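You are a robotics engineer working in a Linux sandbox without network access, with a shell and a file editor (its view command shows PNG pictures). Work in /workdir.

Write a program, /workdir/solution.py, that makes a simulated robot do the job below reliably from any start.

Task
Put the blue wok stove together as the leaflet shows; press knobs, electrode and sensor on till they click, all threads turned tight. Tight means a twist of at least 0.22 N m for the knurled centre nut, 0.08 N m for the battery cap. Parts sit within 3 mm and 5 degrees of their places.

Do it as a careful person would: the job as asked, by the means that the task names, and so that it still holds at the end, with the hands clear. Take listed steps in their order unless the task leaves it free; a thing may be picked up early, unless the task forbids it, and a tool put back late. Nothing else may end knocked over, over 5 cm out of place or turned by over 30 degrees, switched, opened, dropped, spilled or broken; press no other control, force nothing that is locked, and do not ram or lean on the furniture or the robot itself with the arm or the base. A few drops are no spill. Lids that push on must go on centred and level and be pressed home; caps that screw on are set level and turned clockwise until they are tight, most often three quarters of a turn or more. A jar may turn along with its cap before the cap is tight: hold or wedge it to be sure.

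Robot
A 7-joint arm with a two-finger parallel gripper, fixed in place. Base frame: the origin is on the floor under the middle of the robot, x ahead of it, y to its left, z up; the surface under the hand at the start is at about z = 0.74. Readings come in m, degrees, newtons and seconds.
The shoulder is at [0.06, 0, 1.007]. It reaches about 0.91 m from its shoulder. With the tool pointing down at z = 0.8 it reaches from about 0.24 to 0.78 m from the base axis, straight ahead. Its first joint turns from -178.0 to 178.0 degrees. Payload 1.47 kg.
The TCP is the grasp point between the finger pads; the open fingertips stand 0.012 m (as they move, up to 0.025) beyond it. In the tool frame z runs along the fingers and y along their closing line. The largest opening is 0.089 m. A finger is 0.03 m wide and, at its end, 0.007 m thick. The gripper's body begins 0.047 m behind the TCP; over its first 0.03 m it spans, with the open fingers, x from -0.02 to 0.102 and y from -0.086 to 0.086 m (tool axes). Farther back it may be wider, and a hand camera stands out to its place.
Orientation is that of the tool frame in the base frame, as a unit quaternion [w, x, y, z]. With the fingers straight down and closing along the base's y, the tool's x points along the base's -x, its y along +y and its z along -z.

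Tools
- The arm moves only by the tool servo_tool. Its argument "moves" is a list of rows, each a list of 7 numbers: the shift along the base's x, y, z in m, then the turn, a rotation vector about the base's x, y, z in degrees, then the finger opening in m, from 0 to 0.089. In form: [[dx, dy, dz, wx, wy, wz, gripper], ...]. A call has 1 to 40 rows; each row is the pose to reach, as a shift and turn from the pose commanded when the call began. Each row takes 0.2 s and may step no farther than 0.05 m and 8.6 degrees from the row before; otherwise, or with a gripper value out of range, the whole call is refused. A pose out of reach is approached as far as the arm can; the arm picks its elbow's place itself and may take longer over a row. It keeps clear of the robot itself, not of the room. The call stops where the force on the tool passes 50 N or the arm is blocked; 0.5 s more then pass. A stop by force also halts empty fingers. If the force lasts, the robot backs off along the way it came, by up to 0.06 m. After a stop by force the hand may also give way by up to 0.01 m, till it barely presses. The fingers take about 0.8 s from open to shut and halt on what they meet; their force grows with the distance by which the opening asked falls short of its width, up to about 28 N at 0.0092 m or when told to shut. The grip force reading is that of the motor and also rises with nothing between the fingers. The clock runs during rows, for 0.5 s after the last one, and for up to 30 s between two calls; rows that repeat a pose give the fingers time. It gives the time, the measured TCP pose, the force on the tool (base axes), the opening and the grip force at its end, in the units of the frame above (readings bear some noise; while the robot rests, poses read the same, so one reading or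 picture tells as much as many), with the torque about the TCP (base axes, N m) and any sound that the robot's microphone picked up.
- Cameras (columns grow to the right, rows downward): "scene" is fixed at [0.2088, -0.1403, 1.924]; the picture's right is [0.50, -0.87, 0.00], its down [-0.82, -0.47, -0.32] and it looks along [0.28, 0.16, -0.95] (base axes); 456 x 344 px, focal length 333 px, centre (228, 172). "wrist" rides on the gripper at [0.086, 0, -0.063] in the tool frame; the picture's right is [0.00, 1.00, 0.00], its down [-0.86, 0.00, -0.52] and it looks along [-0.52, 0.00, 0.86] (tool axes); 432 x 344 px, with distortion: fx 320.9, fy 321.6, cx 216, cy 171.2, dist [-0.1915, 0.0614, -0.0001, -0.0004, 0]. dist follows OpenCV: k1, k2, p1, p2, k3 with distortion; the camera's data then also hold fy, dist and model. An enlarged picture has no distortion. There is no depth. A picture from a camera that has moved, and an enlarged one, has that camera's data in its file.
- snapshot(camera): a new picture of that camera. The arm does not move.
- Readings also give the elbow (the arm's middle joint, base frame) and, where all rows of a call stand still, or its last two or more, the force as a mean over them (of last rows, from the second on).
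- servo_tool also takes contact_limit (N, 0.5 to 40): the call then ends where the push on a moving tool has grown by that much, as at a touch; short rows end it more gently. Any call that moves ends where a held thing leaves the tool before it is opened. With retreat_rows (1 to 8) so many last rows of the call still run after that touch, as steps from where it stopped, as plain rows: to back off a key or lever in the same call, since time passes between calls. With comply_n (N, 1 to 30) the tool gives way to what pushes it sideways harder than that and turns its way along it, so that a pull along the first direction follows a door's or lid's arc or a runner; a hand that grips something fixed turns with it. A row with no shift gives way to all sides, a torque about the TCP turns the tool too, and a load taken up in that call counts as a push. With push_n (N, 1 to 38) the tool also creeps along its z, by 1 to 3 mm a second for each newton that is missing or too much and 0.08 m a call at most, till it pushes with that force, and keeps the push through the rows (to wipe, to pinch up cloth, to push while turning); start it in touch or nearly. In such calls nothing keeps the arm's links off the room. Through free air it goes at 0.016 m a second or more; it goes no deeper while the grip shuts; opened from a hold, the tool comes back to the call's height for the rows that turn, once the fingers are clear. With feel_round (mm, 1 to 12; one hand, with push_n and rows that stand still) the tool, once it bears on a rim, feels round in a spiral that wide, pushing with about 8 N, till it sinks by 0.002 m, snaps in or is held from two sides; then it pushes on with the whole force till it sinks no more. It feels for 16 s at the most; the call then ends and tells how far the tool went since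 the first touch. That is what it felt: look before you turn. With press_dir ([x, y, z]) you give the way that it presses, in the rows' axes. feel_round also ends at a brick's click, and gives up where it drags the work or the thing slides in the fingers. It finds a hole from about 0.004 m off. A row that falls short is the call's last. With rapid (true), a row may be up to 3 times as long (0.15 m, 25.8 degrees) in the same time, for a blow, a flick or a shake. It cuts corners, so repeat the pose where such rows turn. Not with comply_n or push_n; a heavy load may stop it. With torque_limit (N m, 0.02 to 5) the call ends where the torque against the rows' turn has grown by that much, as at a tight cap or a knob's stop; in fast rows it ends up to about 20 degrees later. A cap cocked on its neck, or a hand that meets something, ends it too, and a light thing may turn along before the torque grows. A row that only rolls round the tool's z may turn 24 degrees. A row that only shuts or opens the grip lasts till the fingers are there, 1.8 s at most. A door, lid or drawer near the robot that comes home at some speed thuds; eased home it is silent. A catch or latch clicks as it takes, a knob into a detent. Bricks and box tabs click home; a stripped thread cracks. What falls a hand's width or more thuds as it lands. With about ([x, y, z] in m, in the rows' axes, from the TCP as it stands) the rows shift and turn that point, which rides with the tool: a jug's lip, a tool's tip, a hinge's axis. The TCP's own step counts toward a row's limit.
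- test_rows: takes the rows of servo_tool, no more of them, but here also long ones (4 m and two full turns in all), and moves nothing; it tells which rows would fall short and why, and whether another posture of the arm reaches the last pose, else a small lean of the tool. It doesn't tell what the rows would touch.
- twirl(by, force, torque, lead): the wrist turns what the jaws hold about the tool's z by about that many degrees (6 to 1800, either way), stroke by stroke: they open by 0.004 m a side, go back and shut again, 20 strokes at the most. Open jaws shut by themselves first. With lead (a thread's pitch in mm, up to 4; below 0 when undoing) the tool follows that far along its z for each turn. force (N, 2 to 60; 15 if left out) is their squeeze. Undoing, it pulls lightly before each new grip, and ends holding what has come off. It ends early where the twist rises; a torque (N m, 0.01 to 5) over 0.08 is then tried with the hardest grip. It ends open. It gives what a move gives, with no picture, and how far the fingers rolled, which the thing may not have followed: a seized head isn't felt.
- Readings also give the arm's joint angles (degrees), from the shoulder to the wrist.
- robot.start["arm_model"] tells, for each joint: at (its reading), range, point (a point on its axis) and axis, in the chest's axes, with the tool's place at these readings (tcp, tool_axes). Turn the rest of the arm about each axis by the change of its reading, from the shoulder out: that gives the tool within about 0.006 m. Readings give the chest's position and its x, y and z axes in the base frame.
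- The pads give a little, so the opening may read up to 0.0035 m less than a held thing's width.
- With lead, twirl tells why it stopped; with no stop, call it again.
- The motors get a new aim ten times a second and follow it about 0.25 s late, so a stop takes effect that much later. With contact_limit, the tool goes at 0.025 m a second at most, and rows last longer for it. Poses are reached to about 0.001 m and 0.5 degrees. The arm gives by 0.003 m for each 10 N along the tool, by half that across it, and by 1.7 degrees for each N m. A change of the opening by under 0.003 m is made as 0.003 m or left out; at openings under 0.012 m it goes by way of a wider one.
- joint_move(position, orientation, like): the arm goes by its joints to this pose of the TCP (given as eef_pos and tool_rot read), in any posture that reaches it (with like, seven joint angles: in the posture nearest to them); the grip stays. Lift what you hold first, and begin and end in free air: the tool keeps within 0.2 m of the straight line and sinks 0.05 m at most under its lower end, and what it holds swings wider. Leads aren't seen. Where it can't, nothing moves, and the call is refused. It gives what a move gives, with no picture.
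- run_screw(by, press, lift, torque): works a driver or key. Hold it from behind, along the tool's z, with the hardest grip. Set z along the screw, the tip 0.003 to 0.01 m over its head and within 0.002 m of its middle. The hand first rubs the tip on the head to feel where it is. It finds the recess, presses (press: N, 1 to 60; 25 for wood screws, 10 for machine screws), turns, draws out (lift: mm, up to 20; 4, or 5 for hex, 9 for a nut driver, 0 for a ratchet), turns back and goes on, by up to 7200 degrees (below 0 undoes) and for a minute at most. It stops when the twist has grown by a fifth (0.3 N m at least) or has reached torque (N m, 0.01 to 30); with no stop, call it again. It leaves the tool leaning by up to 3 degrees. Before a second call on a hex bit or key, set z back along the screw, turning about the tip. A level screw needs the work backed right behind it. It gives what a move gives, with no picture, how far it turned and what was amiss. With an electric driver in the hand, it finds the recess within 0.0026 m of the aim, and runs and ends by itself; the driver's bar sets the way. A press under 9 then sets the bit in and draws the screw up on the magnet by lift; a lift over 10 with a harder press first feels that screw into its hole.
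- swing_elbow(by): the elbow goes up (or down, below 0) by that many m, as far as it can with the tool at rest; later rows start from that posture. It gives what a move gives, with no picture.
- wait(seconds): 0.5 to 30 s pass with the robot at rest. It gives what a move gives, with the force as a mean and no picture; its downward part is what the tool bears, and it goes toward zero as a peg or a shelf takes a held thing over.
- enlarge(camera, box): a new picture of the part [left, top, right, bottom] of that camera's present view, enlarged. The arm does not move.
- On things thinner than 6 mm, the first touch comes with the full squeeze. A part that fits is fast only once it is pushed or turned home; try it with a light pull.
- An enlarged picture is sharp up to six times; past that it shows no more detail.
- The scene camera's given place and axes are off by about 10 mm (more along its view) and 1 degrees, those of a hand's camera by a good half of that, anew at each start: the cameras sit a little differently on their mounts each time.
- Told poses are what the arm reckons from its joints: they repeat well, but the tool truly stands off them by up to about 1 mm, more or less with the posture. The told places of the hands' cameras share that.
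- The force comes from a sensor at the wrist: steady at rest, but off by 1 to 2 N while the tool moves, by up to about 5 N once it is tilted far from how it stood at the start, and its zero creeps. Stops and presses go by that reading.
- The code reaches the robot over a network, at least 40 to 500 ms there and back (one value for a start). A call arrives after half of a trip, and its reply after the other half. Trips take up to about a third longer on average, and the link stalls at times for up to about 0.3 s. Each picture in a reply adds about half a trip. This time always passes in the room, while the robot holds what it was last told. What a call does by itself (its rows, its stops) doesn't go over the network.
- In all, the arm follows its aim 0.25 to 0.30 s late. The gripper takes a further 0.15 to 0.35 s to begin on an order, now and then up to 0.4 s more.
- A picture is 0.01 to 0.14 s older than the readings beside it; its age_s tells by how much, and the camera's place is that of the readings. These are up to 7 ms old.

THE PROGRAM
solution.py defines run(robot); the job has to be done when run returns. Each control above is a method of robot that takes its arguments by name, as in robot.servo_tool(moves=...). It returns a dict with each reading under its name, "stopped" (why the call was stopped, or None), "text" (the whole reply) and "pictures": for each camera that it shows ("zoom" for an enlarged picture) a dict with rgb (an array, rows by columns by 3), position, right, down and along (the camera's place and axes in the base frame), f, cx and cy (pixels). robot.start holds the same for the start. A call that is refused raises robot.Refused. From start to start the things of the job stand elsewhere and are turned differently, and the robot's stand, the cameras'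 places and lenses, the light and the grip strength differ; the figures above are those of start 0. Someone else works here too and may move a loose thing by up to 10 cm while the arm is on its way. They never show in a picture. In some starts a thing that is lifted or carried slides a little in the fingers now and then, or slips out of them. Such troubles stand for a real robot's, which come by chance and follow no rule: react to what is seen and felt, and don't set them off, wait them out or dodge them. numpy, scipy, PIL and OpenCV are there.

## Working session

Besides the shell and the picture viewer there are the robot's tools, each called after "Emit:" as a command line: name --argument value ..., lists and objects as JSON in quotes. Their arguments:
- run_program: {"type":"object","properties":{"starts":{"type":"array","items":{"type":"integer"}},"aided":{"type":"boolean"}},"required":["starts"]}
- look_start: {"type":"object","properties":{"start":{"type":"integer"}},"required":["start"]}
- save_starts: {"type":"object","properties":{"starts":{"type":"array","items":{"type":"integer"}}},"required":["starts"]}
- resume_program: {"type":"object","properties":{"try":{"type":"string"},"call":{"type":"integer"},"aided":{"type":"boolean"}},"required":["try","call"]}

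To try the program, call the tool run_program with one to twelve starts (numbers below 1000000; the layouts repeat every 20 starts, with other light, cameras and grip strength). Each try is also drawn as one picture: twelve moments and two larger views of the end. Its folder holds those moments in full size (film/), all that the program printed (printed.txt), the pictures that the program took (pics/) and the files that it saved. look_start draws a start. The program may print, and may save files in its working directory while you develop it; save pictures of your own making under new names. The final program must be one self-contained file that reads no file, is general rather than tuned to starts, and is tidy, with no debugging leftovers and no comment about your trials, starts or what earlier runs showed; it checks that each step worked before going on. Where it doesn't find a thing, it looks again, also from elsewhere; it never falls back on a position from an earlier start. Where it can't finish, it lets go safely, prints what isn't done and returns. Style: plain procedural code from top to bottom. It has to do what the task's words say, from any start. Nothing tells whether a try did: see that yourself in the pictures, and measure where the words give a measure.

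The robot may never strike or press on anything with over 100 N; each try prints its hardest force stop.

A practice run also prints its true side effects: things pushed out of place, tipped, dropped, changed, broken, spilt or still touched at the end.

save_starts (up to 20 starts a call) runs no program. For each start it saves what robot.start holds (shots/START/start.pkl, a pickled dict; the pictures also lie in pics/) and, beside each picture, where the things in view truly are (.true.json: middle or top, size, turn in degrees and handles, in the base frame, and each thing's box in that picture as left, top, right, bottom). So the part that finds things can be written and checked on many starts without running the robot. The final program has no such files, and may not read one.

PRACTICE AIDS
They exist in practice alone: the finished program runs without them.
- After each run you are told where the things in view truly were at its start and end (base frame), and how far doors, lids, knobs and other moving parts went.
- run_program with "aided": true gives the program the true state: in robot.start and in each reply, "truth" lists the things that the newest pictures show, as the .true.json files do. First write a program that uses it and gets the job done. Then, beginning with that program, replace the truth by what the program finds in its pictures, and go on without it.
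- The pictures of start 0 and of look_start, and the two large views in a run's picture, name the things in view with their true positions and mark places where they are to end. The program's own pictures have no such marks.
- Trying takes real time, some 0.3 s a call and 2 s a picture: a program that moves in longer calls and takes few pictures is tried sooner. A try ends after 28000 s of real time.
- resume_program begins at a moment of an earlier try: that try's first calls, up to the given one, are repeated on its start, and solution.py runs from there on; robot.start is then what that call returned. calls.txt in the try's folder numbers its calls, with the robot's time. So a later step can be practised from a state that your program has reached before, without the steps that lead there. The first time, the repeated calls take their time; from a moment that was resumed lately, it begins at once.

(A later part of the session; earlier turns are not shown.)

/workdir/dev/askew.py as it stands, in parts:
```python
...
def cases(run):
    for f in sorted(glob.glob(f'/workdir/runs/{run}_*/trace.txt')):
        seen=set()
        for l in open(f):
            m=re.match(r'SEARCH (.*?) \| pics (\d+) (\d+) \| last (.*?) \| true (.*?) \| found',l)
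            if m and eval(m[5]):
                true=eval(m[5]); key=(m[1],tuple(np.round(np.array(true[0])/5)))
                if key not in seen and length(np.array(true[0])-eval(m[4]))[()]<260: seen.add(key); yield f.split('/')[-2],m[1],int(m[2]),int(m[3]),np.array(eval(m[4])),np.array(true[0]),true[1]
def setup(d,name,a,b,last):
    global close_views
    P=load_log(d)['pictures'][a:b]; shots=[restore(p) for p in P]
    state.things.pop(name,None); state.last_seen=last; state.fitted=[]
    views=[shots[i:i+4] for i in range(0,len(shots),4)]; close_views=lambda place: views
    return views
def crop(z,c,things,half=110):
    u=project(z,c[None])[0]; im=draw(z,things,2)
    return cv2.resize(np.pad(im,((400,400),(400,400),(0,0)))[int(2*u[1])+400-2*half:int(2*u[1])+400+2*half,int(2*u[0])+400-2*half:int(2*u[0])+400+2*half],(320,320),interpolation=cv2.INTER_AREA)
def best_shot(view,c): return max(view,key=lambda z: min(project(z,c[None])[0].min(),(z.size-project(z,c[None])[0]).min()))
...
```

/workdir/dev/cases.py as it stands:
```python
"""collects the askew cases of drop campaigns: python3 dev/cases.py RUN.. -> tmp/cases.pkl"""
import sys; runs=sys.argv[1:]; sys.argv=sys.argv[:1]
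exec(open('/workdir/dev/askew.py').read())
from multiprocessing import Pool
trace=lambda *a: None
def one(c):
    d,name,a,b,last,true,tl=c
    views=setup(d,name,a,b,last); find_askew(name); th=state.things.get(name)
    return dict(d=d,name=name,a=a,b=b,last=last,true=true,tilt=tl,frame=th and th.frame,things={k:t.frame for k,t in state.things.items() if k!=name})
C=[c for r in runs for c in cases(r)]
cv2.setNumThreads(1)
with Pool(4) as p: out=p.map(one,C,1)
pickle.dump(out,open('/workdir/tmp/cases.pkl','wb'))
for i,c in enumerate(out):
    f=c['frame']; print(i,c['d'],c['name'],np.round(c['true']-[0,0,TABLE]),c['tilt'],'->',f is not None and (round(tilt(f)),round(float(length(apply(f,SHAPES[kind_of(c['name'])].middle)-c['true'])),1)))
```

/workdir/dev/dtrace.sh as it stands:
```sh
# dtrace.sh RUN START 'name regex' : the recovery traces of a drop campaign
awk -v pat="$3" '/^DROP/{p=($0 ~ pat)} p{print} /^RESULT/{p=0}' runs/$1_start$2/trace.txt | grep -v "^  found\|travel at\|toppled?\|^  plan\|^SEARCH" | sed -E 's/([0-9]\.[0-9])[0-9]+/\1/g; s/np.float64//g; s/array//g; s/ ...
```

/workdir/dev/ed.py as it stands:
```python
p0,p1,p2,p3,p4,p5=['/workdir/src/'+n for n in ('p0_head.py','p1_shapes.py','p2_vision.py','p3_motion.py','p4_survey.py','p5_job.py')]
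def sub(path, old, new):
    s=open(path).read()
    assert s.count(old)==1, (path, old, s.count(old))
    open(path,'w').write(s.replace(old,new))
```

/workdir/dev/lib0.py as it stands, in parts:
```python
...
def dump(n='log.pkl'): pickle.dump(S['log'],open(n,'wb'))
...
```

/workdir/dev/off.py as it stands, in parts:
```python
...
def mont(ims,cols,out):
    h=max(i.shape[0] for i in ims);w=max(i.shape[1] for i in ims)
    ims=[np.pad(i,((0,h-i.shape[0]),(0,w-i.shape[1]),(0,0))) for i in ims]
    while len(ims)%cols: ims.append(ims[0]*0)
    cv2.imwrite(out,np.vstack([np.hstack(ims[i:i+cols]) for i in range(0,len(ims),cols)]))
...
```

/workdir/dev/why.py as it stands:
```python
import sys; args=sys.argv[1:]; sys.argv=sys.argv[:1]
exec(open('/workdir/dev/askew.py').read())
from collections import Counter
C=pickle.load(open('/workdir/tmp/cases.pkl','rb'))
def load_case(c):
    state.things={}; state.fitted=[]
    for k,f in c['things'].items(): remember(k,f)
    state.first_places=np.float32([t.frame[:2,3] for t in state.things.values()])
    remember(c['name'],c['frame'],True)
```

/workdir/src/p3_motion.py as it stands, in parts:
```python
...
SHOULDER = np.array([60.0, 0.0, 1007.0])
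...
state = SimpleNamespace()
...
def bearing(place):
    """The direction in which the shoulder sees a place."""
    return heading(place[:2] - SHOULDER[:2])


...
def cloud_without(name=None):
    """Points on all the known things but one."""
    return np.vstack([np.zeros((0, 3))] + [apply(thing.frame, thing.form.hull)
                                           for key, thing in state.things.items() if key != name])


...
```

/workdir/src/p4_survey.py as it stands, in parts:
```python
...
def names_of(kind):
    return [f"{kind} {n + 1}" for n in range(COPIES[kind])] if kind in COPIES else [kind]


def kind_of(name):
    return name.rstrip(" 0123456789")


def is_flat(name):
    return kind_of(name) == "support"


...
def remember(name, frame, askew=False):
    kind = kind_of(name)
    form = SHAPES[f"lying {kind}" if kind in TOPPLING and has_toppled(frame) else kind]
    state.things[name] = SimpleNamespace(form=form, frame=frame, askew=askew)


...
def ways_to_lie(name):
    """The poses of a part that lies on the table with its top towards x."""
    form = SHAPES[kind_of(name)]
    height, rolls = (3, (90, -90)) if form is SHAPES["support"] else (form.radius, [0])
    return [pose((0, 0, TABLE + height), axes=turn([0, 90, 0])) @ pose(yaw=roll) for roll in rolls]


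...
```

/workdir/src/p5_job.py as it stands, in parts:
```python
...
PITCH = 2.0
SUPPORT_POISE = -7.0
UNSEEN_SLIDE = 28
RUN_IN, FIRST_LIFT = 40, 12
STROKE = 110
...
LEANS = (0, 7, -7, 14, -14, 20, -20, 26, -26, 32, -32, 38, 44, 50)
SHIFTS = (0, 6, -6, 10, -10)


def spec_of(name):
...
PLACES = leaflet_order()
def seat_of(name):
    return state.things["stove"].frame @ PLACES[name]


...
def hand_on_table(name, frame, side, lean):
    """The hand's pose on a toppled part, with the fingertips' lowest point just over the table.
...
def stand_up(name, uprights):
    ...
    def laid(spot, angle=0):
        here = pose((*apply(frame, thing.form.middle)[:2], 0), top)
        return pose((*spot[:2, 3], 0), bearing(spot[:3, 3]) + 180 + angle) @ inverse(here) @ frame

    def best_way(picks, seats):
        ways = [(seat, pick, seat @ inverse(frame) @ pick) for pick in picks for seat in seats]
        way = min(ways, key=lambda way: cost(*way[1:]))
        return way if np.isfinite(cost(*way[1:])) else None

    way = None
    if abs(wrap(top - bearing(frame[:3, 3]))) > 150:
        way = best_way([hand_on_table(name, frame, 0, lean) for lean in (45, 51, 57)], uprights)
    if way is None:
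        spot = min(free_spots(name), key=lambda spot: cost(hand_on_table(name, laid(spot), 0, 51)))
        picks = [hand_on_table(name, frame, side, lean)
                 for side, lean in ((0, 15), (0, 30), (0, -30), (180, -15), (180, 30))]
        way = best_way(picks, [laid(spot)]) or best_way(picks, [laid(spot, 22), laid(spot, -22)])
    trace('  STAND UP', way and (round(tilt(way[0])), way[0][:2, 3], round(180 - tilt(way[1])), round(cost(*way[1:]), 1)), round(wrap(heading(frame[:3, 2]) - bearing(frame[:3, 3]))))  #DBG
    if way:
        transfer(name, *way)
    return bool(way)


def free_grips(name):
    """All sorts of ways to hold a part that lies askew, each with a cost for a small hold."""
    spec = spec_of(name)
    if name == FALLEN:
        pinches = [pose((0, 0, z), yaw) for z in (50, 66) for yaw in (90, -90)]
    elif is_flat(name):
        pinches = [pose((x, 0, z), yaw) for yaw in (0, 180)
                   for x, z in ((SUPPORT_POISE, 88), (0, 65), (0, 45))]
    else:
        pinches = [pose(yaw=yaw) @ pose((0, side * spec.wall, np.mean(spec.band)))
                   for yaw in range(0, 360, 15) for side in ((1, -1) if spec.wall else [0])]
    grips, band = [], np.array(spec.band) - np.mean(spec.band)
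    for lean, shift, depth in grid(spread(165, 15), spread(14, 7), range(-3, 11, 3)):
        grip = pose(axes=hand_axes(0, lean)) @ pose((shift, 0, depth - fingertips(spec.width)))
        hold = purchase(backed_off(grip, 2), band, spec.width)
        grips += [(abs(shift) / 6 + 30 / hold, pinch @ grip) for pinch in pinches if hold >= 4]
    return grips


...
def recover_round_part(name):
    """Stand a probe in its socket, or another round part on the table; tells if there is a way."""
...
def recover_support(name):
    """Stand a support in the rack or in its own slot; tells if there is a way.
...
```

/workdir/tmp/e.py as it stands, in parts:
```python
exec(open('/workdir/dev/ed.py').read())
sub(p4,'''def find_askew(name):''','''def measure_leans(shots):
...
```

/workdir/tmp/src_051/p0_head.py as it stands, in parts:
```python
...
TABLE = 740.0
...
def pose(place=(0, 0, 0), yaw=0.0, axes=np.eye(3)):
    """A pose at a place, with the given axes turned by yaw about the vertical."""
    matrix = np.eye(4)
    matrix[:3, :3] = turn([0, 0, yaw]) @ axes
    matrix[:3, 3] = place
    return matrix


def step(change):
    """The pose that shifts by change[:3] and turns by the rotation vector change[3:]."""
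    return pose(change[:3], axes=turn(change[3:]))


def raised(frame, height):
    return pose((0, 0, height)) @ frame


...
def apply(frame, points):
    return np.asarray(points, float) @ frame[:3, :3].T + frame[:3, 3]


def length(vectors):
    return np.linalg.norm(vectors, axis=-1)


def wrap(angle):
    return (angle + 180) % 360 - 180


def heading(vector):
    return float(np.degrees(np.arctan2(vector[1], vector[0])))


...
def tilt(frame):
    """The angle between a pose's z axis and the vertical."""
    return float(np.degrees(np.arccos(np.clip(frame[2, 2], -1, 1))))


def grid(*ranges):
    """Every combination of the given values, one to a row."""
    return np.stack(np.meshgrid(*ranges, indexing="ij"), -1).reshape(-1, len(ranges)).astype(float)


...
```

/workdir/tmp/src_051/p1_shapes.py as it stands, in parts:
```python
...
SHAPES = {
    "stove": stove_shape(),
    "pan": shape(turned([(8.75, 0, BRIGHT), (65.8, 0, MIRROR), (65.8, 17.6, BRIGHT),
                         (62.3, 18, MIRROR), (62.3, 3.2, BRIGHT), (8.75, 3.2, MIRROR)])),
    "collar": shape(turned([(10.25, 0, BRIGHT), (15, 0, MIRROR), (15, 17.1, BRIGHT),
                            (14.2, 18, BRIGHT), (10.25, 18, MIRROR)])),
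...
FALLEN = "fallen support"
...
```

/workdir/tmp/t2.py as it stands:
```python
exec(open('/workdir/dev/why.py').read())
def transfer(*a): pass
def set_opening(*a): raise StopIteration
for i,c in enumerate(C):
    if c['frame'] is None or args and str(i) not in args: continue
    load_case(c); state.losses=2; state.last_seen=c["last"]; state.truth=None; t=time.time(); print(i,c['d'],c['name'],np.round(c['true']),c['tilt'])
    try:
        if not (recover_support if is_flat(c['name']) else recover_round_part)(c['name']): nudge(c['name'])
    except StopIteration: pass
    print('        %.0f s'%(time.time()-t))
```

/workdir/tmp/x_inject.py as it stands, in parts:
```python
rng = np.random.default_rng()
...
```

```bash
cd /workdir && bash dev/dtrace.sh 052 1 'support 4' 170 | head -24; echo; echo ======; bash dev/dtrace.sh 052 5 'support 4' 170 | head -40; awk '/^RESULT support 4/{n++} n==1' runs/052_start5/trace.txt | grep -v "^  found\|travel at\|toppled?\|^  plan\|^SEARCH" | sed -E 's/([0-9]\.[0-9])[0-9]+/\1/g; s/np.float64//g; s/array//g; s/  +/ /g; s/.tilt., //g; s/[][()]//g' | cut -c1-150 | head -20
```

```text
DROP support 4 31 hand 450. -90. 273. 0.0
 INTERRUPTED  32.6 -0.6 -67.8 0.0 0.0 0.1 0.0
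 LOST support 4  439.9 -100.8 912.9 597., -78., 91., 0, 459., 57., 91., 0, 388., -85., 48., 89
 ended 10.6 14.5 -6.1 15.0 0.0 TRUE -82.8 -21.0 -37.2 tilt 89 z 38, 58
 ASKEW support 4 7 387.9, -83.8, 787.1, 88 0.7 0.7, 0.2, 0.1
 WAY OUT support 4 0 inf False
 WAY OUT fallen support 0 inf False
 LOST support 4  409.9 -133.0 783.4 595., 59., 91., 0, 597., -78., 91., 0, 459., 57., 91., 0
 ASKEW support 4 7 388.0, -83.9, 787.1 , 88 0.7 0.7, 0.7, 0.1
 WAY OUT support 4 0 inf False
 WAY OUT fallen support 0 inf False
 NUDGE support 4 25 11.0, -43.0, 49.0, 27.0, -130.0
 LOST support 4  409.9 -133.2 783.4 595., 59., 91., 0, 597., -78., 91., 0, 459., 57., 91., 0, 388., -85., 48., 89
 ended 10.7 14.2 -6.1 15.1 0.0 TRUE -82.9 -20.7 -37.2  tilt 89 z 38, 58
 ASKEW support 4 7 387.9, -83.7, 787.1, 88 0.7 0.7, 0.7, 0.2
 WAY OUT support 4 0 inf False
 WAY OUT fallen support 0 inf False
 NUDGE support 4 22 11.0, -42.0, 46.0, 28.0, -119.0
 LOST support 4  409.8 -132.9 783.3 595., 59., 91., 0, 597., -78., 91., 0, 459., 57., 91., 0, 391., -91., 43., 90
 ASKEW support 4 7 390.9, -89.8, 782.4, 90 0.7 0.7, 0.7, 0.3
 WAY OUT support 4 0 inf False
 WAY OUT fallen support 0 inf False
 NUDGE support 4 8 8.0, -58.0, 39.0, 25.0, -90.0
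RESULT support 4 False 570 s

======
DROP support 4 32 hand 426. -56. 254. 0.0
 INTERRUPTED  -0.2 0.0 -60.1 0.1 -0.1 0.1 0.0
 LOST support 4 421.5 -61.1 896.8 579., 98., 91., 0, 579., -38., 91., 0, 442., 98., 91., 0, 358., -4., 50., 90
 STAND UP None 112
 WAY OUT fallen support 0 inf False
 LOST support 4 373.7 -43.0 743.  579., 98., 91., 0, 579., -38., 91., 0, 442., 98., 91., 0, 358., -4., 50., 90
 ASKEW support 4 7 360.0, -5.5, 789.4, 90 0.6 0.6, 0.6, 0.1
 WAY OUT support 4 0 inf False
 WAY OUT fallen support 0 inf False
 NUDGE support 4 62 11.0, -28.0, -15.0, 28.0, 142.0
 LOST support 4 389.3 -50.8 786.5 579., 98., 91., 0, 579., -38., 91., 0, 442., 98., 91., 0
 STAND UP None 10
 WAY OUT fallen support 0 inf False
 NUDGE support 4 0 
 LOST support 4 537.9 -11.2 743.  579., 98., 91., 0, 579., -38., 91., 0, 442., 98., 91., 0, 359., -3., 43., 90
 ASKEW support 4 7 366.7, -2.0, 767.3, 87 0.3 0.3, 0.1, 0.1
 WAY OUT support 4 0 inf False
 WAY OUT fallen support 0 inf False
 NUDGE support 4 0 
RESULT support 4 False 256 s
RESULT support 4 False 256 s
== support 4 1453.1
 LOST support 4 386.5 -51.4 776.5 579., 98., 91., 0, 579., -38., 91., 0, 442., 98., 91., 0
 STAND UP None 110
 WAY OUT fallen support 0 inf False
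 LOST support 4 363.6 -48.3 743.  579., 98., 91., 0, 579., -38., 91., 0, 442., 98., 91., 0, 359., -3., 43., 90
 ASKEW support 4 7 361.0, -4.4, 781.8, 90 0.7 0.7, 0.1, 0.1
 WAY OUT support 4 0 inf False
 WAY OUT fallen support 0 inf False
 NUDGE support 4 5 7.0, -39.0, 51.0, 24.0, -123.0
 LOST support 4 385.5 -52.6 782.0 579., 98., 91., 0, 579., -38., 91., 0, 442., 98., 91., 0, 364., -13., 43., 90
 STAND UP None 125
 WAY OUT fallen support 0 inf False
 NUDGE support 4 5 13.0, -47.0, -25.0, 25.0, 123.0
 LOST support 4 383.3 -47.2 743.  579., 98., 91., 0, 579., -38., 91., 0, 442., 98., 91., 0
 ASKEW support 4 7 366.7, -13.6, 782.2, 90 0.7 0.7, 0.2, 0.1
 WAY OUT support 4 0 inf False
 WAY OUT fallen support 0 inf False
 NUDGE support 4 11 10.0, -26.0, -17.0, 24.0, 141.0
 LOST support 4 401.1 -55.3 782.1 579., 98., 91., 0, 579., -38., 91., 0, 442., 98., 91., 0, 358., -4., 43., 90
```

```bash
cd /workdir && ls runs/052_start2; grep -n -B3 -A1 "left the tool" runs/052_start[34]/replies.txt | cut -c1-220; grep -n "HEARD.*thud" runs/052_start*/trace.txt | cut -c1-100
```

```text
calls.txt
film
film.png
log.pkl
pics
pictures.pkl
printed.txt
replies.txt
solution.py
trace.txt
runs/052_start3/replies.txt-497-1456.0 set_opening<take_hold<grasp [388.8 287.1  30.7] -140 [0.3, 1.5, 1.4] [-0.13, 0.05, -0.06] 19.9 
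runs/052_start3/replies.txt-498-1458.8 comes_free<transfer [387.8 287.4  65.9] -140 [0.3, 1.1, -1.1] [-0.12, 0.05, -0.09] 19.9 
runs/052_start3/replies.txt-499-1461.9 travel<carry<set_down [388.1 287.3 263.8] -140 [0.4, 1.5, 0.2] [-0.17, 0.05, -0.1] 15.6 
runs/052_start3/replies.txt:500:1463.1 travel<ease_down<set_down [387.9 287.4 267.7] -140 [0.5, 1.1, -0.1] [-0.11, 0.02, -0.08] 0.0 stopped in row 1: the held thing left the tool; the commanded pose is now the measured o
runs/052_start3/replies.txt-501-1471.4 ease_down<set_down [387.9 287.2  84.3] -140 [0.2, 1.0, 0.6] [-0.13, 0.05, -0.07] 0.0 
--
runs/052_start3/replies.txt-533-1638.3 set_opening<take_hold<grasp [617.4 363.   29.9] -149 [-0.2, 1.7, 1.0] [-0.23, 0.03, -0.14] 19.9 
runs/052_start3/replies.txt-534-1641.0 comes_free<transfer [618.1 363.6  65.5] -149 [0.3, 1.1, -0.8] [-0.12, 0.06, -0.11] 19.9 
runs/052_start3/replies.txt-535-1644.2 travel<carry<set_down [618.2 363.  262.6] -149 [0.3, 1.2, -0.6] [-0.12, 0.07, -0.11] 19.9 
runs/052_start3/replies.txt:536:1646.8 travel<carry<set_down [689.8  38.8 264.5] -121 [0.4, 1.1, 0.7] [-0.17, 0.05, 0.0] 0.0 stopped in row 10: the held thing left the tool; the commanded pose is now the measured one
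runs/052_start3/replies.txt-537-1648.7 rise_clear<find_again<find_again [689.   39.  328.7] -121 [0.2, 0.9, 0.0] [-0.12, 0.03, 0.0] 87.6 
--
runs/052_start4/replies.txt-14-64.6 move_exactly<hover_over<take_hold [466.    8.1  48.1] -180 [0.0, 0.1, 0.1] [-0.01, 0.0, 0.0] 19.2 
runs/052_start4/replies.txt-15-66.2 take_hold<grasp [465.    7.8  29.2] -180 [0.2, 0.1, 0.1] [-0.01, 0.03, 0.01] 19.2 
runs/052_start4/replies.txt-16-67.6 set_opening<take_hold<grasp [465.    7.7  29.2] -180 [0.4, 0.1, 0.1] [-0.04, 0.02, 0.03] 4.8 
runs/052_start4/replies.txt:17:69.3 comes_free<fit_part [464.8   8.4  56.6] -180 [-0.2, 0.2, 0.1] [-0.02, -0.01, -0.01] 0.0 stopped in row 6: the held thing left the tool; the commanded pose is now the measured one
runs/052_start4/replies.txt-18-72.8 rise_clear<find_again<find_again [464.9   8.6 329.4] -180 [0.3, 0.2, 0.0] [-0.03, 0.04, 0.0] 88.1 
runs/052_start0/trace.txt:138:   HEARD ['heard: thud']
runs/052_start0/trace.txt:344:   HEARD ['heard: thud']
runs/052_start1/trace.txt:296:   HEARD ['heard: thud']
runs/052_start2/trace.txt:120:   HEARD ['heard: thud']
runs/052_start2/trace.txt:234:   HEARD ['heard: thud']
runs/052_start2/trace.txt:298:   HEARD ['heard: thud, thud']
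runs/052_start2/trace.txt:398:   HEARD ['heard: thud']
runs/052_start2/trace.txt:435:   HEARD ['heard: thud, thud']
runs/052_start2/trace.txt:551:   HEARD ['heard: thud']
runs/052_start3/trace.txt:199:   HEARD ['heard: thud']
runs/052_start3/trace.txt:356:   HEARD ['heard: thud']
runs/052_start3/trace.txt:395:   HEARD ['heard: thud']
runs/052_start3/trace.txt:459:   HEARD ['heard: thud']
runs/052_start4/trace.txt:156:   HEARD ['heard: thud']
runs/052_start4/trace.txt:267:   HEARD ['heard: thud']
runs/052_start4/trace.txt:381:   HEARD ['heard: thud']
runs/052_start4/trace.txt:382:   HEARD ['heard: thud']
runs/052_start5/trace.txt:146:   HEARD ['heard: thud']
runs/052_start5/trace.txt:226:   HEARD ['heard: thud']
runs/052_start5/trace.txt:299:   HEARD ['heard: thud']
runs/052_start6/trace.txt:150:   HEARD ['heard: thud']
runs/052_start6/trace.txt:287:   HEARD ['heard: thud']
runs/052_start6/trace.txt:460:   HEARD ['heard: thud, thud']
runs/052_start7/trace.txt:139:   HEARD ['heard: thud']
runs/052_start7/trace.txt:315:   HEARD ['heard: thud']
runs/052_start7/trace.txt:369:   HEARD ['heard: thud']
```

```bash
cd /workdir && cat > tmp/t5.py <<'E'
import glob,re
for f in sorted(glob.glob('runs/0[45]*/replies.txt')):
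    L=open(f).read().split('\n')
    for i,l in enumerate(L):
        if 'set_opening<take_hold<grasp' in l and i+1<len(L) and 'comes_free<transfer' in L[i+1]:
            m=re.search(r'\[\s*(\S+)\s+(\S+)\s+([^\]\s]+)\s*\] (\S+) (\[.*?\]) (\[.*?\]) (\S+)',l)
            if abs(float(m[7])-20)<1.5:
                ops=[]
                for k in L[i+1:i+7]:
                    if 'let_go' in k or 'find_again' in k: break
                    ops.append(re.search(r'\] (\S+) ?[^\]]*$',k)[1])
                print(f.split('/')[1],l.split()[0],'z',m[3],'fz',m[5],m[7],' '.join(ops), 'LOST' if '0.0' in ops else '')
E
python3 tmp/t5.py
```

```text
043_start4 474.4 z 30.9 fz [0.5, -0.5, 1.8] 20.9 20.9 20.9 20.9 20.9 20.9 20.9 
050_start11 348.0 z 31. fz [-0.1, -0.3, 0.0] 20.2 20.2 20.2 20.2 20.2 20.2 20.2 
050_start11 389.6 z 31. fz [-0.4, 0.3, -0.7] 20.2 20.2 19.4 19.4 19.4 19.4 19.4 
050_start9 143.9 z 30.6 fz [-0.1, 0.7, 0.7] 20.5 20.5 20.5 20.5 20.5 20.5 20.5 
050_start9 176.0 z 30.6 fz [-0.2, 0.6, 0.0] 20.0 20.0 20.0 20.0 20.0 20.0 20.0 
051_start11 271.8 z 105.2 fz [0.1, -0.5, 0.1] 20.2 20.2 20.2 20.2 20.2 20.2 20.2 
051_start15 967.5 z 105.5 fz [0.0, 0.8, -0.6] 20.0 20.0 20.0 20.0 20.0 20.0 20.0 
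051_start8 148.2 z 29.8 fz [0.1, -0.2, -0.1] 19.9 19.9 19.9 19.9 19.9 19.9 19.9 
051_start8 524.9 z 38.4 fz [-0.1, -0.4, 0.7] 19.9 19.9 19.9 19.9 19.9 19.9 19.9 
051_start8 568.0 z 30.1 fz [-0.5, 0.0, 0.6] 20.4 20.4 20.4 20.4 20.4 20.4 20.4 
051_start8 609.5 z 30.7 fz [-0.6, -0.5, 0.8] 19.9 19.9 19.9 19.9 19.9 19.9 19.9 
051_start8 642.2 z 30.4 fz [-0.5, -0.4, 0.4] 19.9 19.9 19.9 19.9 19.9 19.9 19.9 
051_start8 674.5 z 30.2 fz [-0.7, -0.6, 0.5] 19.9 19.9 19.9 19.9 19.9 19.9 19.9 
052_start2 794.8 z 29.7 fz [0.7, -0.6, 0.2] 20.0 20.0 20.0 20.0 20.0 20.0 20.0 
052_start2 848.8 z 30.5 fz [0.8, 0.5, 0.1] 20.0 20.0 20.0 20.0 20.0 20.0 20.0 
052_start2 984.7 z 31. fz [0.7, -0.7, 0.4] 20.0 20.0 20.0 20.0 20.0 20.0 20.0 
052_start2 1036.2 z 30.2 fz [1.2, 0.2, -0.2] 20.0 20.0 20.0 20.0 20.0 20.0 20.0 
052_start2 1259.6 z 29.5 fz [0.1, -0.3, 0.3] 20.0 20.0 20.0 20.0 20.0 20.0 20.0 
052_start2 1313.2 z 30.8 fz [0.9, -0.3, 0.0] 20.0 20.0 20.0 0.0 LOST
052_start3 1392.3 z 25.9 fz [-0.2, 1.1, 3.2] 19.9 19.9 19.9 19.9 19.9 19.9 19.9 
052_start3 1456.0 z 30.7 fz [0.3, 1.5, 1.4] 19.9 19.9 15.6 0.0 0.0 LOST
052_start3 1582.6 z 29.7 fz [0.3, 0.9, 0.4] 19.9 19.9 19.9 19.9 19.9 19.9 19.9 
052_start3 1638.3 z 29.9 fz [-0.2, 1.7, 1.0] 19.9 19.9 19.9 0.0 LOST
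052_start3 1686.3 z 29.6 fz [0.0, 0.7, 1.0] 19.9 19.9 19.9 19.9 19.9 19.9 19.9 
052_start3 1746.7 z 30. fz [0.3, 0.9, 0.7] 19.9 19.9 19.9 19.9 19.9 19.9 19.9 
052_start4 1120.2 z 30.9 fz [-1.2, -0.2, 0.7] 20.0 20.0 20.0 20.0 20.0 20.0 20.0 
052_start4 1173.3 z 30.5 fz [-1.3, -0.5, 0.6] 20.0 20.0 20.0 20.0 20.0 20.0 20.0 
052_start4 1340.2 z 29.9 fz [-1.2, -0.5, 0.6] 20.0 20.0 20.0 20.0 20.0 20.0 20.0 
052_start4 1393.1 z 30.3 fz [-1.5, 0.0, 0.9] 20.0 20.0 20.0 20.0 20.0 20.0 20.0 
052_start5 1047.5 z 73.1 fz [0.6, -0.9, 0.9] 20.1 20.1 20.1 20.1 20.1 20.1 20.1 
052_start5 1112.1 z 30.6 fz [-2.2, 1.0, 0.4] 20.1 20.1 20.1 20.1 20.1 20.1 20.1 
052_start7 943.5 z 88.3 fz [0.1, 0.3, -0.2] 19.8 19.8 19.8 19.8 19.8 19.8 19.8 
```

```bash
cd /workdir && cp tmp/cases.pkl tmp/cases_old.pkl && timeout 570 python3 dev/cases.py 052 && python3 - <<'E'
import pickle
a=pickle.load(open('/workdir/tmp/cases_old.pkl','rb')); b=pickle.load(open('/workdir/tmp/cases.pkl','rb'))
pickle.dump(a+b,open('/workdir/tmp/cases.pkl','wb')); print(len(a))
E
```

```text
0 052_start1 electrode [530.  31. 111.] 7 -> (7, 1.8)
1 052_start1 support 4 [388. -85.  48.] 89 -> (88, 1.5)
2 052_start1 support 4 [391. -91.  43.] 90 -> (90, 1.4)
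3 052_start1 support 4 [ 403. -101.   43.] 90 -> (84, 10.5)
4 052_start1 support 4 [ 395. -101.   43.] 90 -> (90, 1.4)
5 052_start1 support 4 [ 378. -101.   43.] 90 -> (86, 15.7)
6 052_start2 support 4 [ 651. -432.    3.] 90 -> (90, 1.5)
7 052_start3 electrode [624. 246.   7.] 90 -> (90, 0.7)
8 052_start4 electrode [ 218. -333.    7.] 90 -> (90, 2.0)
9 052_start4 electrode [ 220. -346.    6.] 90 -> (90, 2.4)
10 052_start4 electrode [ 189. -304.    6.] 90 -> (90, 2.1)
11 052_start5 support 3 [336. 103.  46.] 98 -> (99, 2.5)
12 052_start5 support 4 [358.  -4.  50.] 90 -> (90, 2.6)
13 052_start5 support 4 [359.  -3.  43.] 90 -> (90, 2.5)
14 052_start5 support 4 [364. -13.  43.] 90 -> (83, 16.6)
15 052_start6 electrode [ 542. -255.   81.] 0 -> False
16 052_start6 support 4 [ 282. -733.    3.] 90 -> (91, 2.8)
17 052_start7 support 2 [ 571. -403.   74.] 24 -> (24, 0.7)
32
```

```bash
cd /workdir && python3 - <<'E'
exec(open('/workdir/dev/ed.py').read())
sub(p5, '''        pinches = [pose((0, 0, z), yaw) for z in (50, 66) for yaw in (90, -90)]
''','''        limbs = [pose((0, 0, z)) for z in (20, 35, 50, 66)] + [step([-27, 0, 87, 0, 90, 0])]
        pinches = [limb @ pose(yaw=yaw) for limb in limbs for yaw in (90, -90)]
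''')
E
timeout 550 python3 tmp/t2.py 10 16 27 31 33 34 36 38 40 44 45 48 2>&1 | grep -v LOST | cut -c1-200
cat > tmp/t6.py <<'E'
exec(open('/workdir/dev/why.py').read())
ims=[]
for i in map(int,args):
    c=C[i]; views=setup(c['d'],c['name'],c['a'],c['b'],c['last'])
    ims+=[crop(best_shot(v,c['true']),c['true'],[(SHAPES[kind_of(c['name'])],c['frame'])] if c['frame'] is not None else [],170) for v in (views[len(views)//2],)]
mont(ims,4,'/workdir/tmp/o.png')
E
python3 tmp/t6.py 33 34 44 45 38 48 40 43
```

```text
10 051_start11 support 1 [ 583. -411.  763.] 84
  WAY OUT support 1 0 inf False
  WAY OUT fallen support 17 17.9 ([564.0, 81.0, 751.0], 90, 12, 45, [-20.0, 3.0, 87.0])
        1 s
16 051_start13 support 1 [ 657. -373.  814.] 24
  WAY OUT support 1 0 inf False
  WAY OUT fallen support 47 9.8 ([609.0, 117.0, 794.0], 0, 7, 30, [0.0, -3.0, 30.0])
        1 s
27 051_start15 support 3 [ 707. -352.  775.] 76
  WAY OUT support 3 0 inf False
  WAY OUT fallen support 0 inf False
  NUDGE support 3 1 [[51.0, -96.0, -18.0, 21.0, 20.0]]
        1 s
31 051_start9 support 1 [ 713. -272.  796.] 106
  WAY OUT support 1 12 inf False
  WAY OUT fallen support 36 21.3 ([504.0, -237.0, 751.0], 90, 47, 45, [-20.0, 3.0, 87.0])
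        1 s
33 052_start1 support 4 [388. -85. 788.] 89
  WAY OUT support 4 0 inf False
  WAY OUT fallen support 0 inf False
  NUDGE support 4 24 [[11.0, -43.0, 49.0, 27.0, -130.0]]
        3 s
34 052_start1 support 4 [391. -91. 783.] 90
  WAY OUT support 4 0 inf False
  WAY OUT fallen support 0 inf False
  NUDGE support 4 10 [[9.0, 60.0, -64.0, 19.0, -178.0]]
        3 s
36 052_start1 support 4 [ 395. -101.  783.] 90
  WAY OUT support 4 0 inf False
  WAY OUT fallen support 2 29.7 ([663.0, -258.0, 751.0], 90, 15, 15, [0.0, -1.0, 6.0])
        1 s
38 052_start2 support 4 [ 651. -432.  743.] 90
  WAY OUT support 4 0 inf False
  WAY OUT fallen support 0 inf False
  NUDGE support 4 0 []
        1 s
40 052_start4 electrode [ 218. -333.  747.] 90
  WAY OUT electrode 0 inf False
  NUDGE electrode 42 [[26.0, -10.0, 28.0, 23.0, -129.0]]
        2 s
44 052_start5 support 4 [358.  -4. 790.] 90
  WAY OUT support 4 0 inf False
  WAY OUT fallen support 13 16.6 ([531.0, -261.0, 751.0], 90, 6, 15, [-33.0, 5.0, 87.0])
        2 s
45 052_start5 support 4 [359.  -3. 783.] 90
  WAY OUT support 4 0 inf False
  WAY OUT fallen support 0 inf False
  NUDGE support 4 6 [[7.0, -39.0, 52.0, 24.0, -123.0]]
        3 s
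48 052_start6 support 4 [ 282. -733.  743.] 90
  WAY OUT support 4 0 inf False
  WAY OUT fallen support 0 inf False
  NUDGE support 4 0 []
        1 s
```

View /workdir/tmp/o.png

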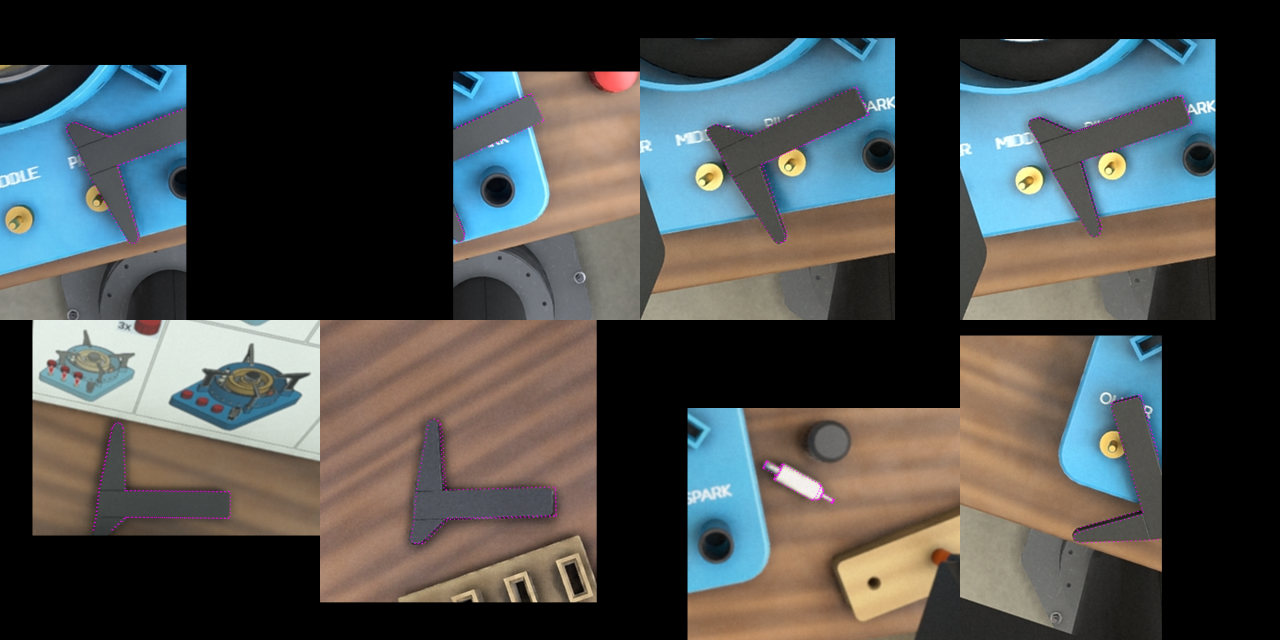

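```bash
cd /workdir && cat > tmp/t5.py <<'E'
import glob,re
n=0
for f in sorted(glob.glob('runs/0*/replies.txt')):
    L=open(f).read().split('\n'); T=open(f.replace('replies','trace')).read() if glob.glob(f.replace('replies','trace')) else ''
    marks=[(float(m[2]),m[1]) for m in re.finditer(r'^== (.*?) ([\d.]+)$',T,re.M)]
    n+=len(marks)>15
    for i,l in enumerate(L):
        if 'left the tool' in l:
            t=float(l.split()[0]); nm=[m[1] for m in marks if m[0]<=t][-1:]
            print(f.split('/')[1],nm,l[:l.index(']')+1][:75],'|',L[i-1][L[i-1].index('['):L[i-1].index(']')+1],re.search(r'row \d+',l) and re.search(r'row \d+',l)[0])
print(n)
E
python3 tmp/t5.py
```

```text
026_start40 ['battery'] 131.3 comes_free<transfer<stand_up [ 401.5 -186.3   63.9] | [ 402.  -185.9   29.7] row 7
027_start44 ['burner'] 217.8 comes_free<fit_part<<genexpr> [ 265.3 -463.7   68.2] | [ 265.3 -463.4   41. ] row 6
028_start60 ['shield'] 605.8 comes_free<fit_part<<genexpr> [690.  299.3  93.4] | [689.8 299.7  57.7] row 7
028_start63 ['large ring'] 531.0 comes_free<fit_part<<genexpr> [357.1 446.3  62.2] | [356.6 447.   31.1] row 7
028_start63 ['large ring'] 559.3 travel<carry<put_on_stove<fit_part [357.8 447.3 135.4] | [358.1 448.   66.1] row 4
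028_start64 ['support 2'] 688.7 comes_free<fit_part<<genexpr> [ 200.6 -594.2  142.9] | [ 200.6 -594.3  108. ] row 7
028_start68 ['nut'] 160.8 comes_free<fit_part<<genexpr> [  22.5 -671.3   56.5] | [  22.6 -670.5   27.1] row 6
028_start71 ['small ring'] 562.0 travel<carry<put_on_stove<fit_part [ 614.6 -214.4  146.1] | [ 614.3 -214.3   64.2] row 5
031_start119 ['burner cap'] 514.4 travel<carry<put_on_stove<fit_part [561.6 -91.1 157. ] | [561.3 -91.4  61.1] row 5
033_start10 ['support 1'] 216.8 travel<carry<set_down<transfer [657.5 344.2 221.6] | [672.4 506.5 221.6] row 10
034_start2 ['support 3'] 410.0 travel<carry<set_down<transfer [ 709.3 -234.   142.3] | [ 709.2 -234.2   66. ] row 4
034_start7 ['support 1'] 206.4 travel<carry<set_down<transfer [596.  309.4 308.4] | [544.7 390.3 308.5] row 4
034_start7 ['support 1'] 267.3 comes_free<transfer<stand_up [542.4 390.5  56.2] | [542.5 389.9  30.3] row 6
038_start152 ['burner'] 292.6 lower<put_on_stove<fit_part [535.2  26.9 139.5] | [534.6  28.  152.8] row 8
038_start152 ['small ring'] 1060.3 comes_free<transfer<stand_up [403.  283.4  58.2] | [403.  282.6  26.2] row 7
039_start152 ['burner'] 301.4 comes_free<fit_part<<genexpr> [ 558.2 -182.1   66.9] | [ 558.  -181.7   41.7] row 6
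039_start6 ['nut'] 416.8 comes_free<run<<module> [ 223.1 -221.8   65.8] | [ 223.5 -221.8   31.1] row 7
039_start6 ['nut'] 446.8 comes_free<fit_part<<genexpr> [ 228.3 -228.    55.1] | [ 228.1 -227.8   27.6] row 6
041_start172 ['burner'] 150.8 travel<carry<put_on_stove<fit_part [ 557.1 -181.3  136.5] | [ 557.4 -180.8   76.3] row 4
041_start172 ['burner'] 170.0 comes_free<fit_part<<genexpr> [ 559.2 -181.7   70.2] | [ 559.2 -182.4   41.6] row 6
045_start7 ['support 4'] 344.8 comes_free<skewed<fit_part [ 595.9 -451.   149.4] | [ 596.1 -450.8  116.1] row 7
046_start181 ['burner'] 177.4 comes_free<fit_part<<genexpr> [ 561.2 -238.1   76.1] | [ 561.2 -238.2   41.5] row 7
046_start181 ['large ring'] 561.1 travel<carry<put_on_stove<fit_part [372.8 437.1 154.7] | [372.2 436.6  66.6] row 5
049_start3 [] 484.3 comes_free<drop_one<_run [384.8 276.8  64.4] | [384.6 276.7  29.4] row 7
049_start6 [] 120.0 comes_free<drop_one<_run [ 738.2 -144.    93.6] | [ 737.5 -143.9   58.1] row 7
049_start7 [] 199.8 comes_free<drop_one<_run [ 377.5 -435.1   47. ] | [ 377.7 -436.1   28.2] row 5
050_start11 [] 111.7 comes_free<drop_one<_run [ 263.3 -618.8  143.3] | [ 263.2 -618.3  108.6] row 7
050_start13 [] 309.5 comes_free<drop_one<_run [ 408.9 -159.2   60.7] | [ 409.1 -159.9   26.5] row 7
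050_start9 [] 387.0 travel<carry<set_down<transfer [ 579.7 -194.4   96.4] | [ 579.9 -194.3   66.7] row 2
052_start2 ['support 4'] 1320.2 travel<carry<set_down [ 616.6 -350.7  263.4] | [ 680.8 -161.5  263.5] row 7
052_start3 ['support 4'] 1463.1 travel<ease_down<set_down [387.9 287.4 267.7] | [388.1 287.3 263.8] row 1
052_start3 ['support 4'] 1646.8 travel<carry<set_down [689.8  38.8 264.5] | [618.2 363.  262.6] row 10
052_start4 ['pan'] 69.3 comes_free<fit_part [464.8   8.4  56.6] | [465.    7.7  29.2] row 6
56
```

```bash
cd /workdir && python3 - <<'E'
exec(open('/workdir/dev/ed.py').read())
sub(p5, '''        picks = [hand_on_table(name, frame, side, lean)
                 for side, lean in ((0, 15), (0, 30), (0, -30), (180, -15), (180, 30))]
        way = best_way(picks, [laid(spot)]) or best_way(picks, [laid(spot, 22), laid(spot, -22)])
''','''        for limb in [frame, frame @ SUPPORT_ARM] if name == FALLEN else [frame]:
            picks = [hand_on_table(name, limb, *slant) for slant in SLANTS]
            for angles in ([0], [22, -22]):
                way = way or best_way(picks, [laid(spot, angle) for angle in angles])
''')
sub(p5, '''SHIFTS = (0, 6, -6, 10, -10)
''','''SHIFTS = (0, 6, -6, 10, -10)
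SLANTS = ((0, 15), (0, 30), (0, -30), (180, -15), (180, 30))
''')
sub(p5, '''SUPPORT_POISE = -7.0
''','''SUPPORT_POISE = -7.0
SUPPORT_ARM = step([-93, 0, 87, 0, 90, 0])
''')
sub(p5, '''        limbs = [pose((0, 0, z)) for z in (20, 35, 50, 66)] + [step([-27, 0, 87, 0, 90, 0])]
''','''        limbs = [pose((0, 0, z)) for z in (20, 35, 50, 66)] + [SUPPORT_ARM @ pose((0, 0, 66))]
''')
E
cat > tmp/t7.py <<'E'
exec(open('/workdir/dev/why.py').read())
from multiprocessing import Pool
trace=lambda *a: None
def transfer(name, seat, pick, put): state.way=(seat,pick,put); state.things[name].frame=seat
def one(a):
    s,kind,k=a; rng=np.random.default_rng([s,k])
    T=pickle.load(open(f'/workdir/tmp/things{s}.pkl','rb'))
    state.things={}; state.fitted=[]; state.losses=0; state.last_seen=None; state.truth=None
    for n,f in T.items(): remember(n,f)
    state.first_places=np.float32([t.frame[:2,3] for t in state.things.values()])
    name=f'support {rng.integers(1,5)}' if kind=='support' else kind
    for n in PLACES:
        if n==name: break
        state.things[n].frame=seat_of(n); state.fitted.append(n)
    home=state.things.pop(name).frame; form=SHAPES[kind]; known=cKDTree(cloud_without()[:,:2])
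    while True:
        rests=ways_to_lie(name); rest=rests[rng.integers(len(rests))]
        f=pose((*(home[:2,3]+rng.normal(0,55,2)),0),rng.uniform(0,360))@pose((-form.height/2,0,0))@rest
        if known.query(apply(f,form.hull)[:,:2])[0].min()>3.6: break
    remember(name,f); steps=[]
    for i in range(3):
        ok=recover_support(name) if is_flat(name) else recover_round_part(name)
        if not ok: steps.append('X'); break
        seat,pick,put=state.way; steps.append(round(180-tilt(pick)))
        if tilt(seat)<5: break
        remember(name,seat if not (seat[2,3]>TABLE+form.radius*(kind!='support')+5) else raised(seat,-8))
    else: steps.append('L')
    return s,name,round(float(length(apply(f,form.middle)[:2]-SHOULDER[:2]))),round(wrap(heading(f[:3,2])-bearing(f[:3,3]))),steps
cv2.setNumThreads(1)
with Pool(2) as p: out=p.map(one,[(s,args[0],k) for s in range(20) for k in range(int(args[1]))],1)
for o in out:
    if o[-1][-1] in ('X','L'): print(o)
print(Counter(tuple(o[-1]) for o in out).most_common(14)); print(sum(o[-1][-1] in ('X','L') for o in out),len(out))
E
python3 -c "
import pickle; print(type(pickle.load(open('/workdir/tmp/things3.pkl','rb'))), list(pickle.load(open('/workdir/tmp/things3.pkl','rb')))[:30])"; time timeout 550 python3 tmp/t7.py support 6
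```

```text
<class 'dict'> ['stove', 'leaflet', 'rack', 'support 1', 'support 2', 'support 3', 'support 4', 'holder', 'electrode', 'sensor', 'shield', 'pan', 'burner', 'large ring', 'small ring', 'knob 1', 'knob 2', 'knob 3', 'nut', 'collar', 'battery', 'burner cap', 'battery cap']
(0, 'support 3', 785, 32, ['X'])
(0, 'support 2', 822, -81, ['X'])
(0, 'support 3', 754, 3, ['X'])
(1, 'support 2', 848, 11, ['X'])
(1, 'support 3', 878, 89, ['X'])
(1, 'support 2', 890, -122, ['X'])
(1, 'support 3', 907, -151, ['X'])
(1, 'support 4', 884, -12, ['X'])
(2, 'support 4', 894, 112, ['X'])
(2, 'support 2', 770, -10, ['X'])
(2, 'support 3', 842, 54, ['X'])
(2, 'support 4', 849, -27, ['X'])
(2, 'support 4', 868, 50, ['X'])
(3, 'support 4', 766, -44, ['X'])
(4, 'support 3', 781, 49, ['X'])
(4, 'support 2', 736, -54, ['X'])
(5, 'support 3', 803, 137, ['X'])
(5, 'support 3', 716, -60, ['X'])
(6, 'support 2', 847, -157, ['X'])
(6, 'support 3', 773, 87, ['X'])
(7, 'support 4', 774, -35, ['X'])
(7, 'support 2', 790, 67, ['X'])
(9, 'support 2', 790, 104, ['X'])
(9, 'support 4', 853, 24, ['X'])
(10, 'support 1', 748, -49, ['X'])
(11, 'support 2', 805, 82, ['X'])
(11, 'support 4', 769, -4, ['X'])
(12, 'support 4', 801, -54, ['X'])
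(12, 'support 3', 826, -138, ['X'])
(13, 'support 1', 870, 164, ['X'])
(13, 'support 1', 818, 91, ['X'])
(13, 'support 3', 808, -157, ['X'])
(13, 'support 4', 851, 51, ['X'])
(15, 'support 4', 789, 55, ['X'])
(15, 'support 3', 823, -88, ['X'])
(15, 'support 3', 874, -24, ['X'])
(17, 'support 2', 767, 39, ['X'])
(18, 'support 2', 739, -33, ['X'])
[(('X',), 38), ((15, 45), 31), ((30, 45), 25), ((45,), 12), ((0, 15, 45), 6), ((0, 45), 3), ((15, 57), 2), ((30, 57), 1), ((51,), 1), ((15, 15, 57), 1)]
38 120
real	0m18.801s
user	0m36.636s
sys	0m0.182s
```

```bash
cd /workdir && cp src/p5_job.py tmp/p5_keep.py && python3 - <<'E'
exec(open('/workdir/dev/ed.py').read())
sub(p5, '''SLANTS = ((0, 15), (0, 30), (0, -30), (180, -15), (180, 30))
''','''SLANTS = grid((0, 180), (15, -15, 30, -30, 42, -42, 54, -54))
''')
E
time timeout 550 python3 tmp/t7.py support 6 | tail -32
python3 - <<'E'
exec(open('/workdir/dev/ed.py').read())
sub(p5, '''[frame, frame @ SUPPORT_ARM] if''','''[frame, frame @ pose((0, 0, -20)), frame @ pose((0, 0, -40)), frame @ pose((0, 0, -55)), frame @ SUPPORT_ARM] if''')
E
time timeout 550 python3 tmp/t7.py support 6 | tail -2
```

```text
(0, 'support 3', 754, 3, ['X'])
(1, 'support 2', 848, 11, ['X'])
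(1, 'support 3', 878, 89, ['X'])
(1, 'support 2', 890, -122, ['X'])
(1, 'support 3', 907, -151, ['X'])
(1, 'support 4', 884, -12, ['X'])
(2, 'support 4', 894, 112, ['X'])
(2, 'support 2', 770, -10, ['X'])
(2, 'support 3', 842, 54, ['X'])
(2, 'support 4', 849, -27, ['X'])
(2, 'support 4', 868, 50, ['X'])
(4, 'support 2', 736, -54, ['X'])
(5, 'support 3', 803, 137, ['X'])
(5, 'support 3', 716, -60, ['X'])
(6, 'support 3', 773, 87, ['X'])
(7, 'support 4', 774, -35, ['X'])
(7, 'support 2', 790, 67, ['X'])
(9, 'support 2', 790, 104, ['X'])
(9, 'support 4', 853, 24, ['X'])
(10, 'support 1', 748, -49, ['X'])
(11, 'support 2', 805, 82, ['X'])
(11, 'support 4', 769, -4, ['X'])
(13, 'support 1', 870, 164, ['X'])
(13, 'support 1', 818, 91, ['X'])
(13, 'support 3', 808, -157, ['X'])
(13, 'support 4', 851, 51, ['X'])
(15, 'support 3', 823, -88, ['X'])
(15, 'support 3', 874, -24, ['X'])
(17, 'support 2', 767, 39, ['X'])
(18, 'support 2', 739, -33, ['X'])
[((15, 45), 45), (('X',), 32), ((45,), 12), ((30, 45), 10), ((42, 45), 9), ((0, 42, 45), 3), ((0, 45), 2), ((54, 45), 2), ((15, 57), 2), ((30, 57), 1), ((51,), 1), ((15, 15, 57), 1)]
32 120
[((15, 45), 51), (('X',), 30), ((45,), 12), ((30, 45), 11), ((42, 45), 7), ((0, 42, 45), 2), ((54, 45), 2), ((15, 57), 2), ((30, 57), 1), ((51,), 1), ((15, 15, 57), 1)]
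30 120
real	0m18.743s
user	0m36.330s
sys	0m0.422s

real	0m20.188s
user	0m39.123s
sys	0m0.573s
```

```bash
cd /workdir && python3 - <<'E'
s=open('tmp/t7.py').read()
s=s.replace("    remember(name,f); steps=[]\n","""    for n in names_of('support'):
        if n!=name and kind=='support': state.things[n].frame=seat_of(n); state.fitted.append(n)
    remember(name,f); steps=[]
""")
open('tmp/t7.py','w').write(s)
E
time timeout 550 python3 tmp/t7.py support 6; cp src/p5_job.py tmp/p5_wide.py; cp tmp/p5_keep.py src/p5_job.py;  timeout 550 python3 tmp/t7.py support 6 | tail -2
```

```text
(0, 'support 3', 785, 32, ['X'])
(0, 'support 3', 754, 3, ['X'])
(1, 'support 2', 848, 11, ['X'])
(1, 'support 3', 878, 89, ['X'])
(1, 'support 2', 890, -122, ['X'])
(1, 'support 3', 907, -151, ['X'])
(1, 'support 4', 884, -12, ['X'])
(2, 'support 4', 894, 112, ['X'])
(2, 'support 2', 770, -10, ['X'])
(2, 'support 3', 842, 54, ['X'])
(2, 'support 4', 849, -27, ['X'])
(2, 'support 4', 868, 50, ['X'])
(7, 'support 2', 790, 67, ['X'])
(9, 'support 2', 790, 104, ['X'])
(9, 'support 4', 853, 24, ['X'])
(13, 'support 4', 851, 51, ['X'])
(15, 'support 3', 874, -24, ['X'])
(17, 'support 2', 767, 39, ['X'])
[((15, 45), 45), (('X',), 18), ((45,), 15), ((30, 45), 15), ((15, 57), 10), ((42, 45), 9), ((30, 57), 2), ((42, 57), 2), ((57,), 1), ((51,), 1), ((54, 45), 1), ((0, 42, 45), 1)]
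18 120
[((30, 45), 30), (('X',), 29), ((15, 45), 26), ((45,), 15), ((0, 15, 45), 6), ((30, 57), 6), ((15, 57), 4), ((0, 57), 1), ((57,), 1), ((51,), 1), ((0, 45), 1)]
29 120
real	0m17.205s
user	0m33.131s
sys	0m0.437s
```

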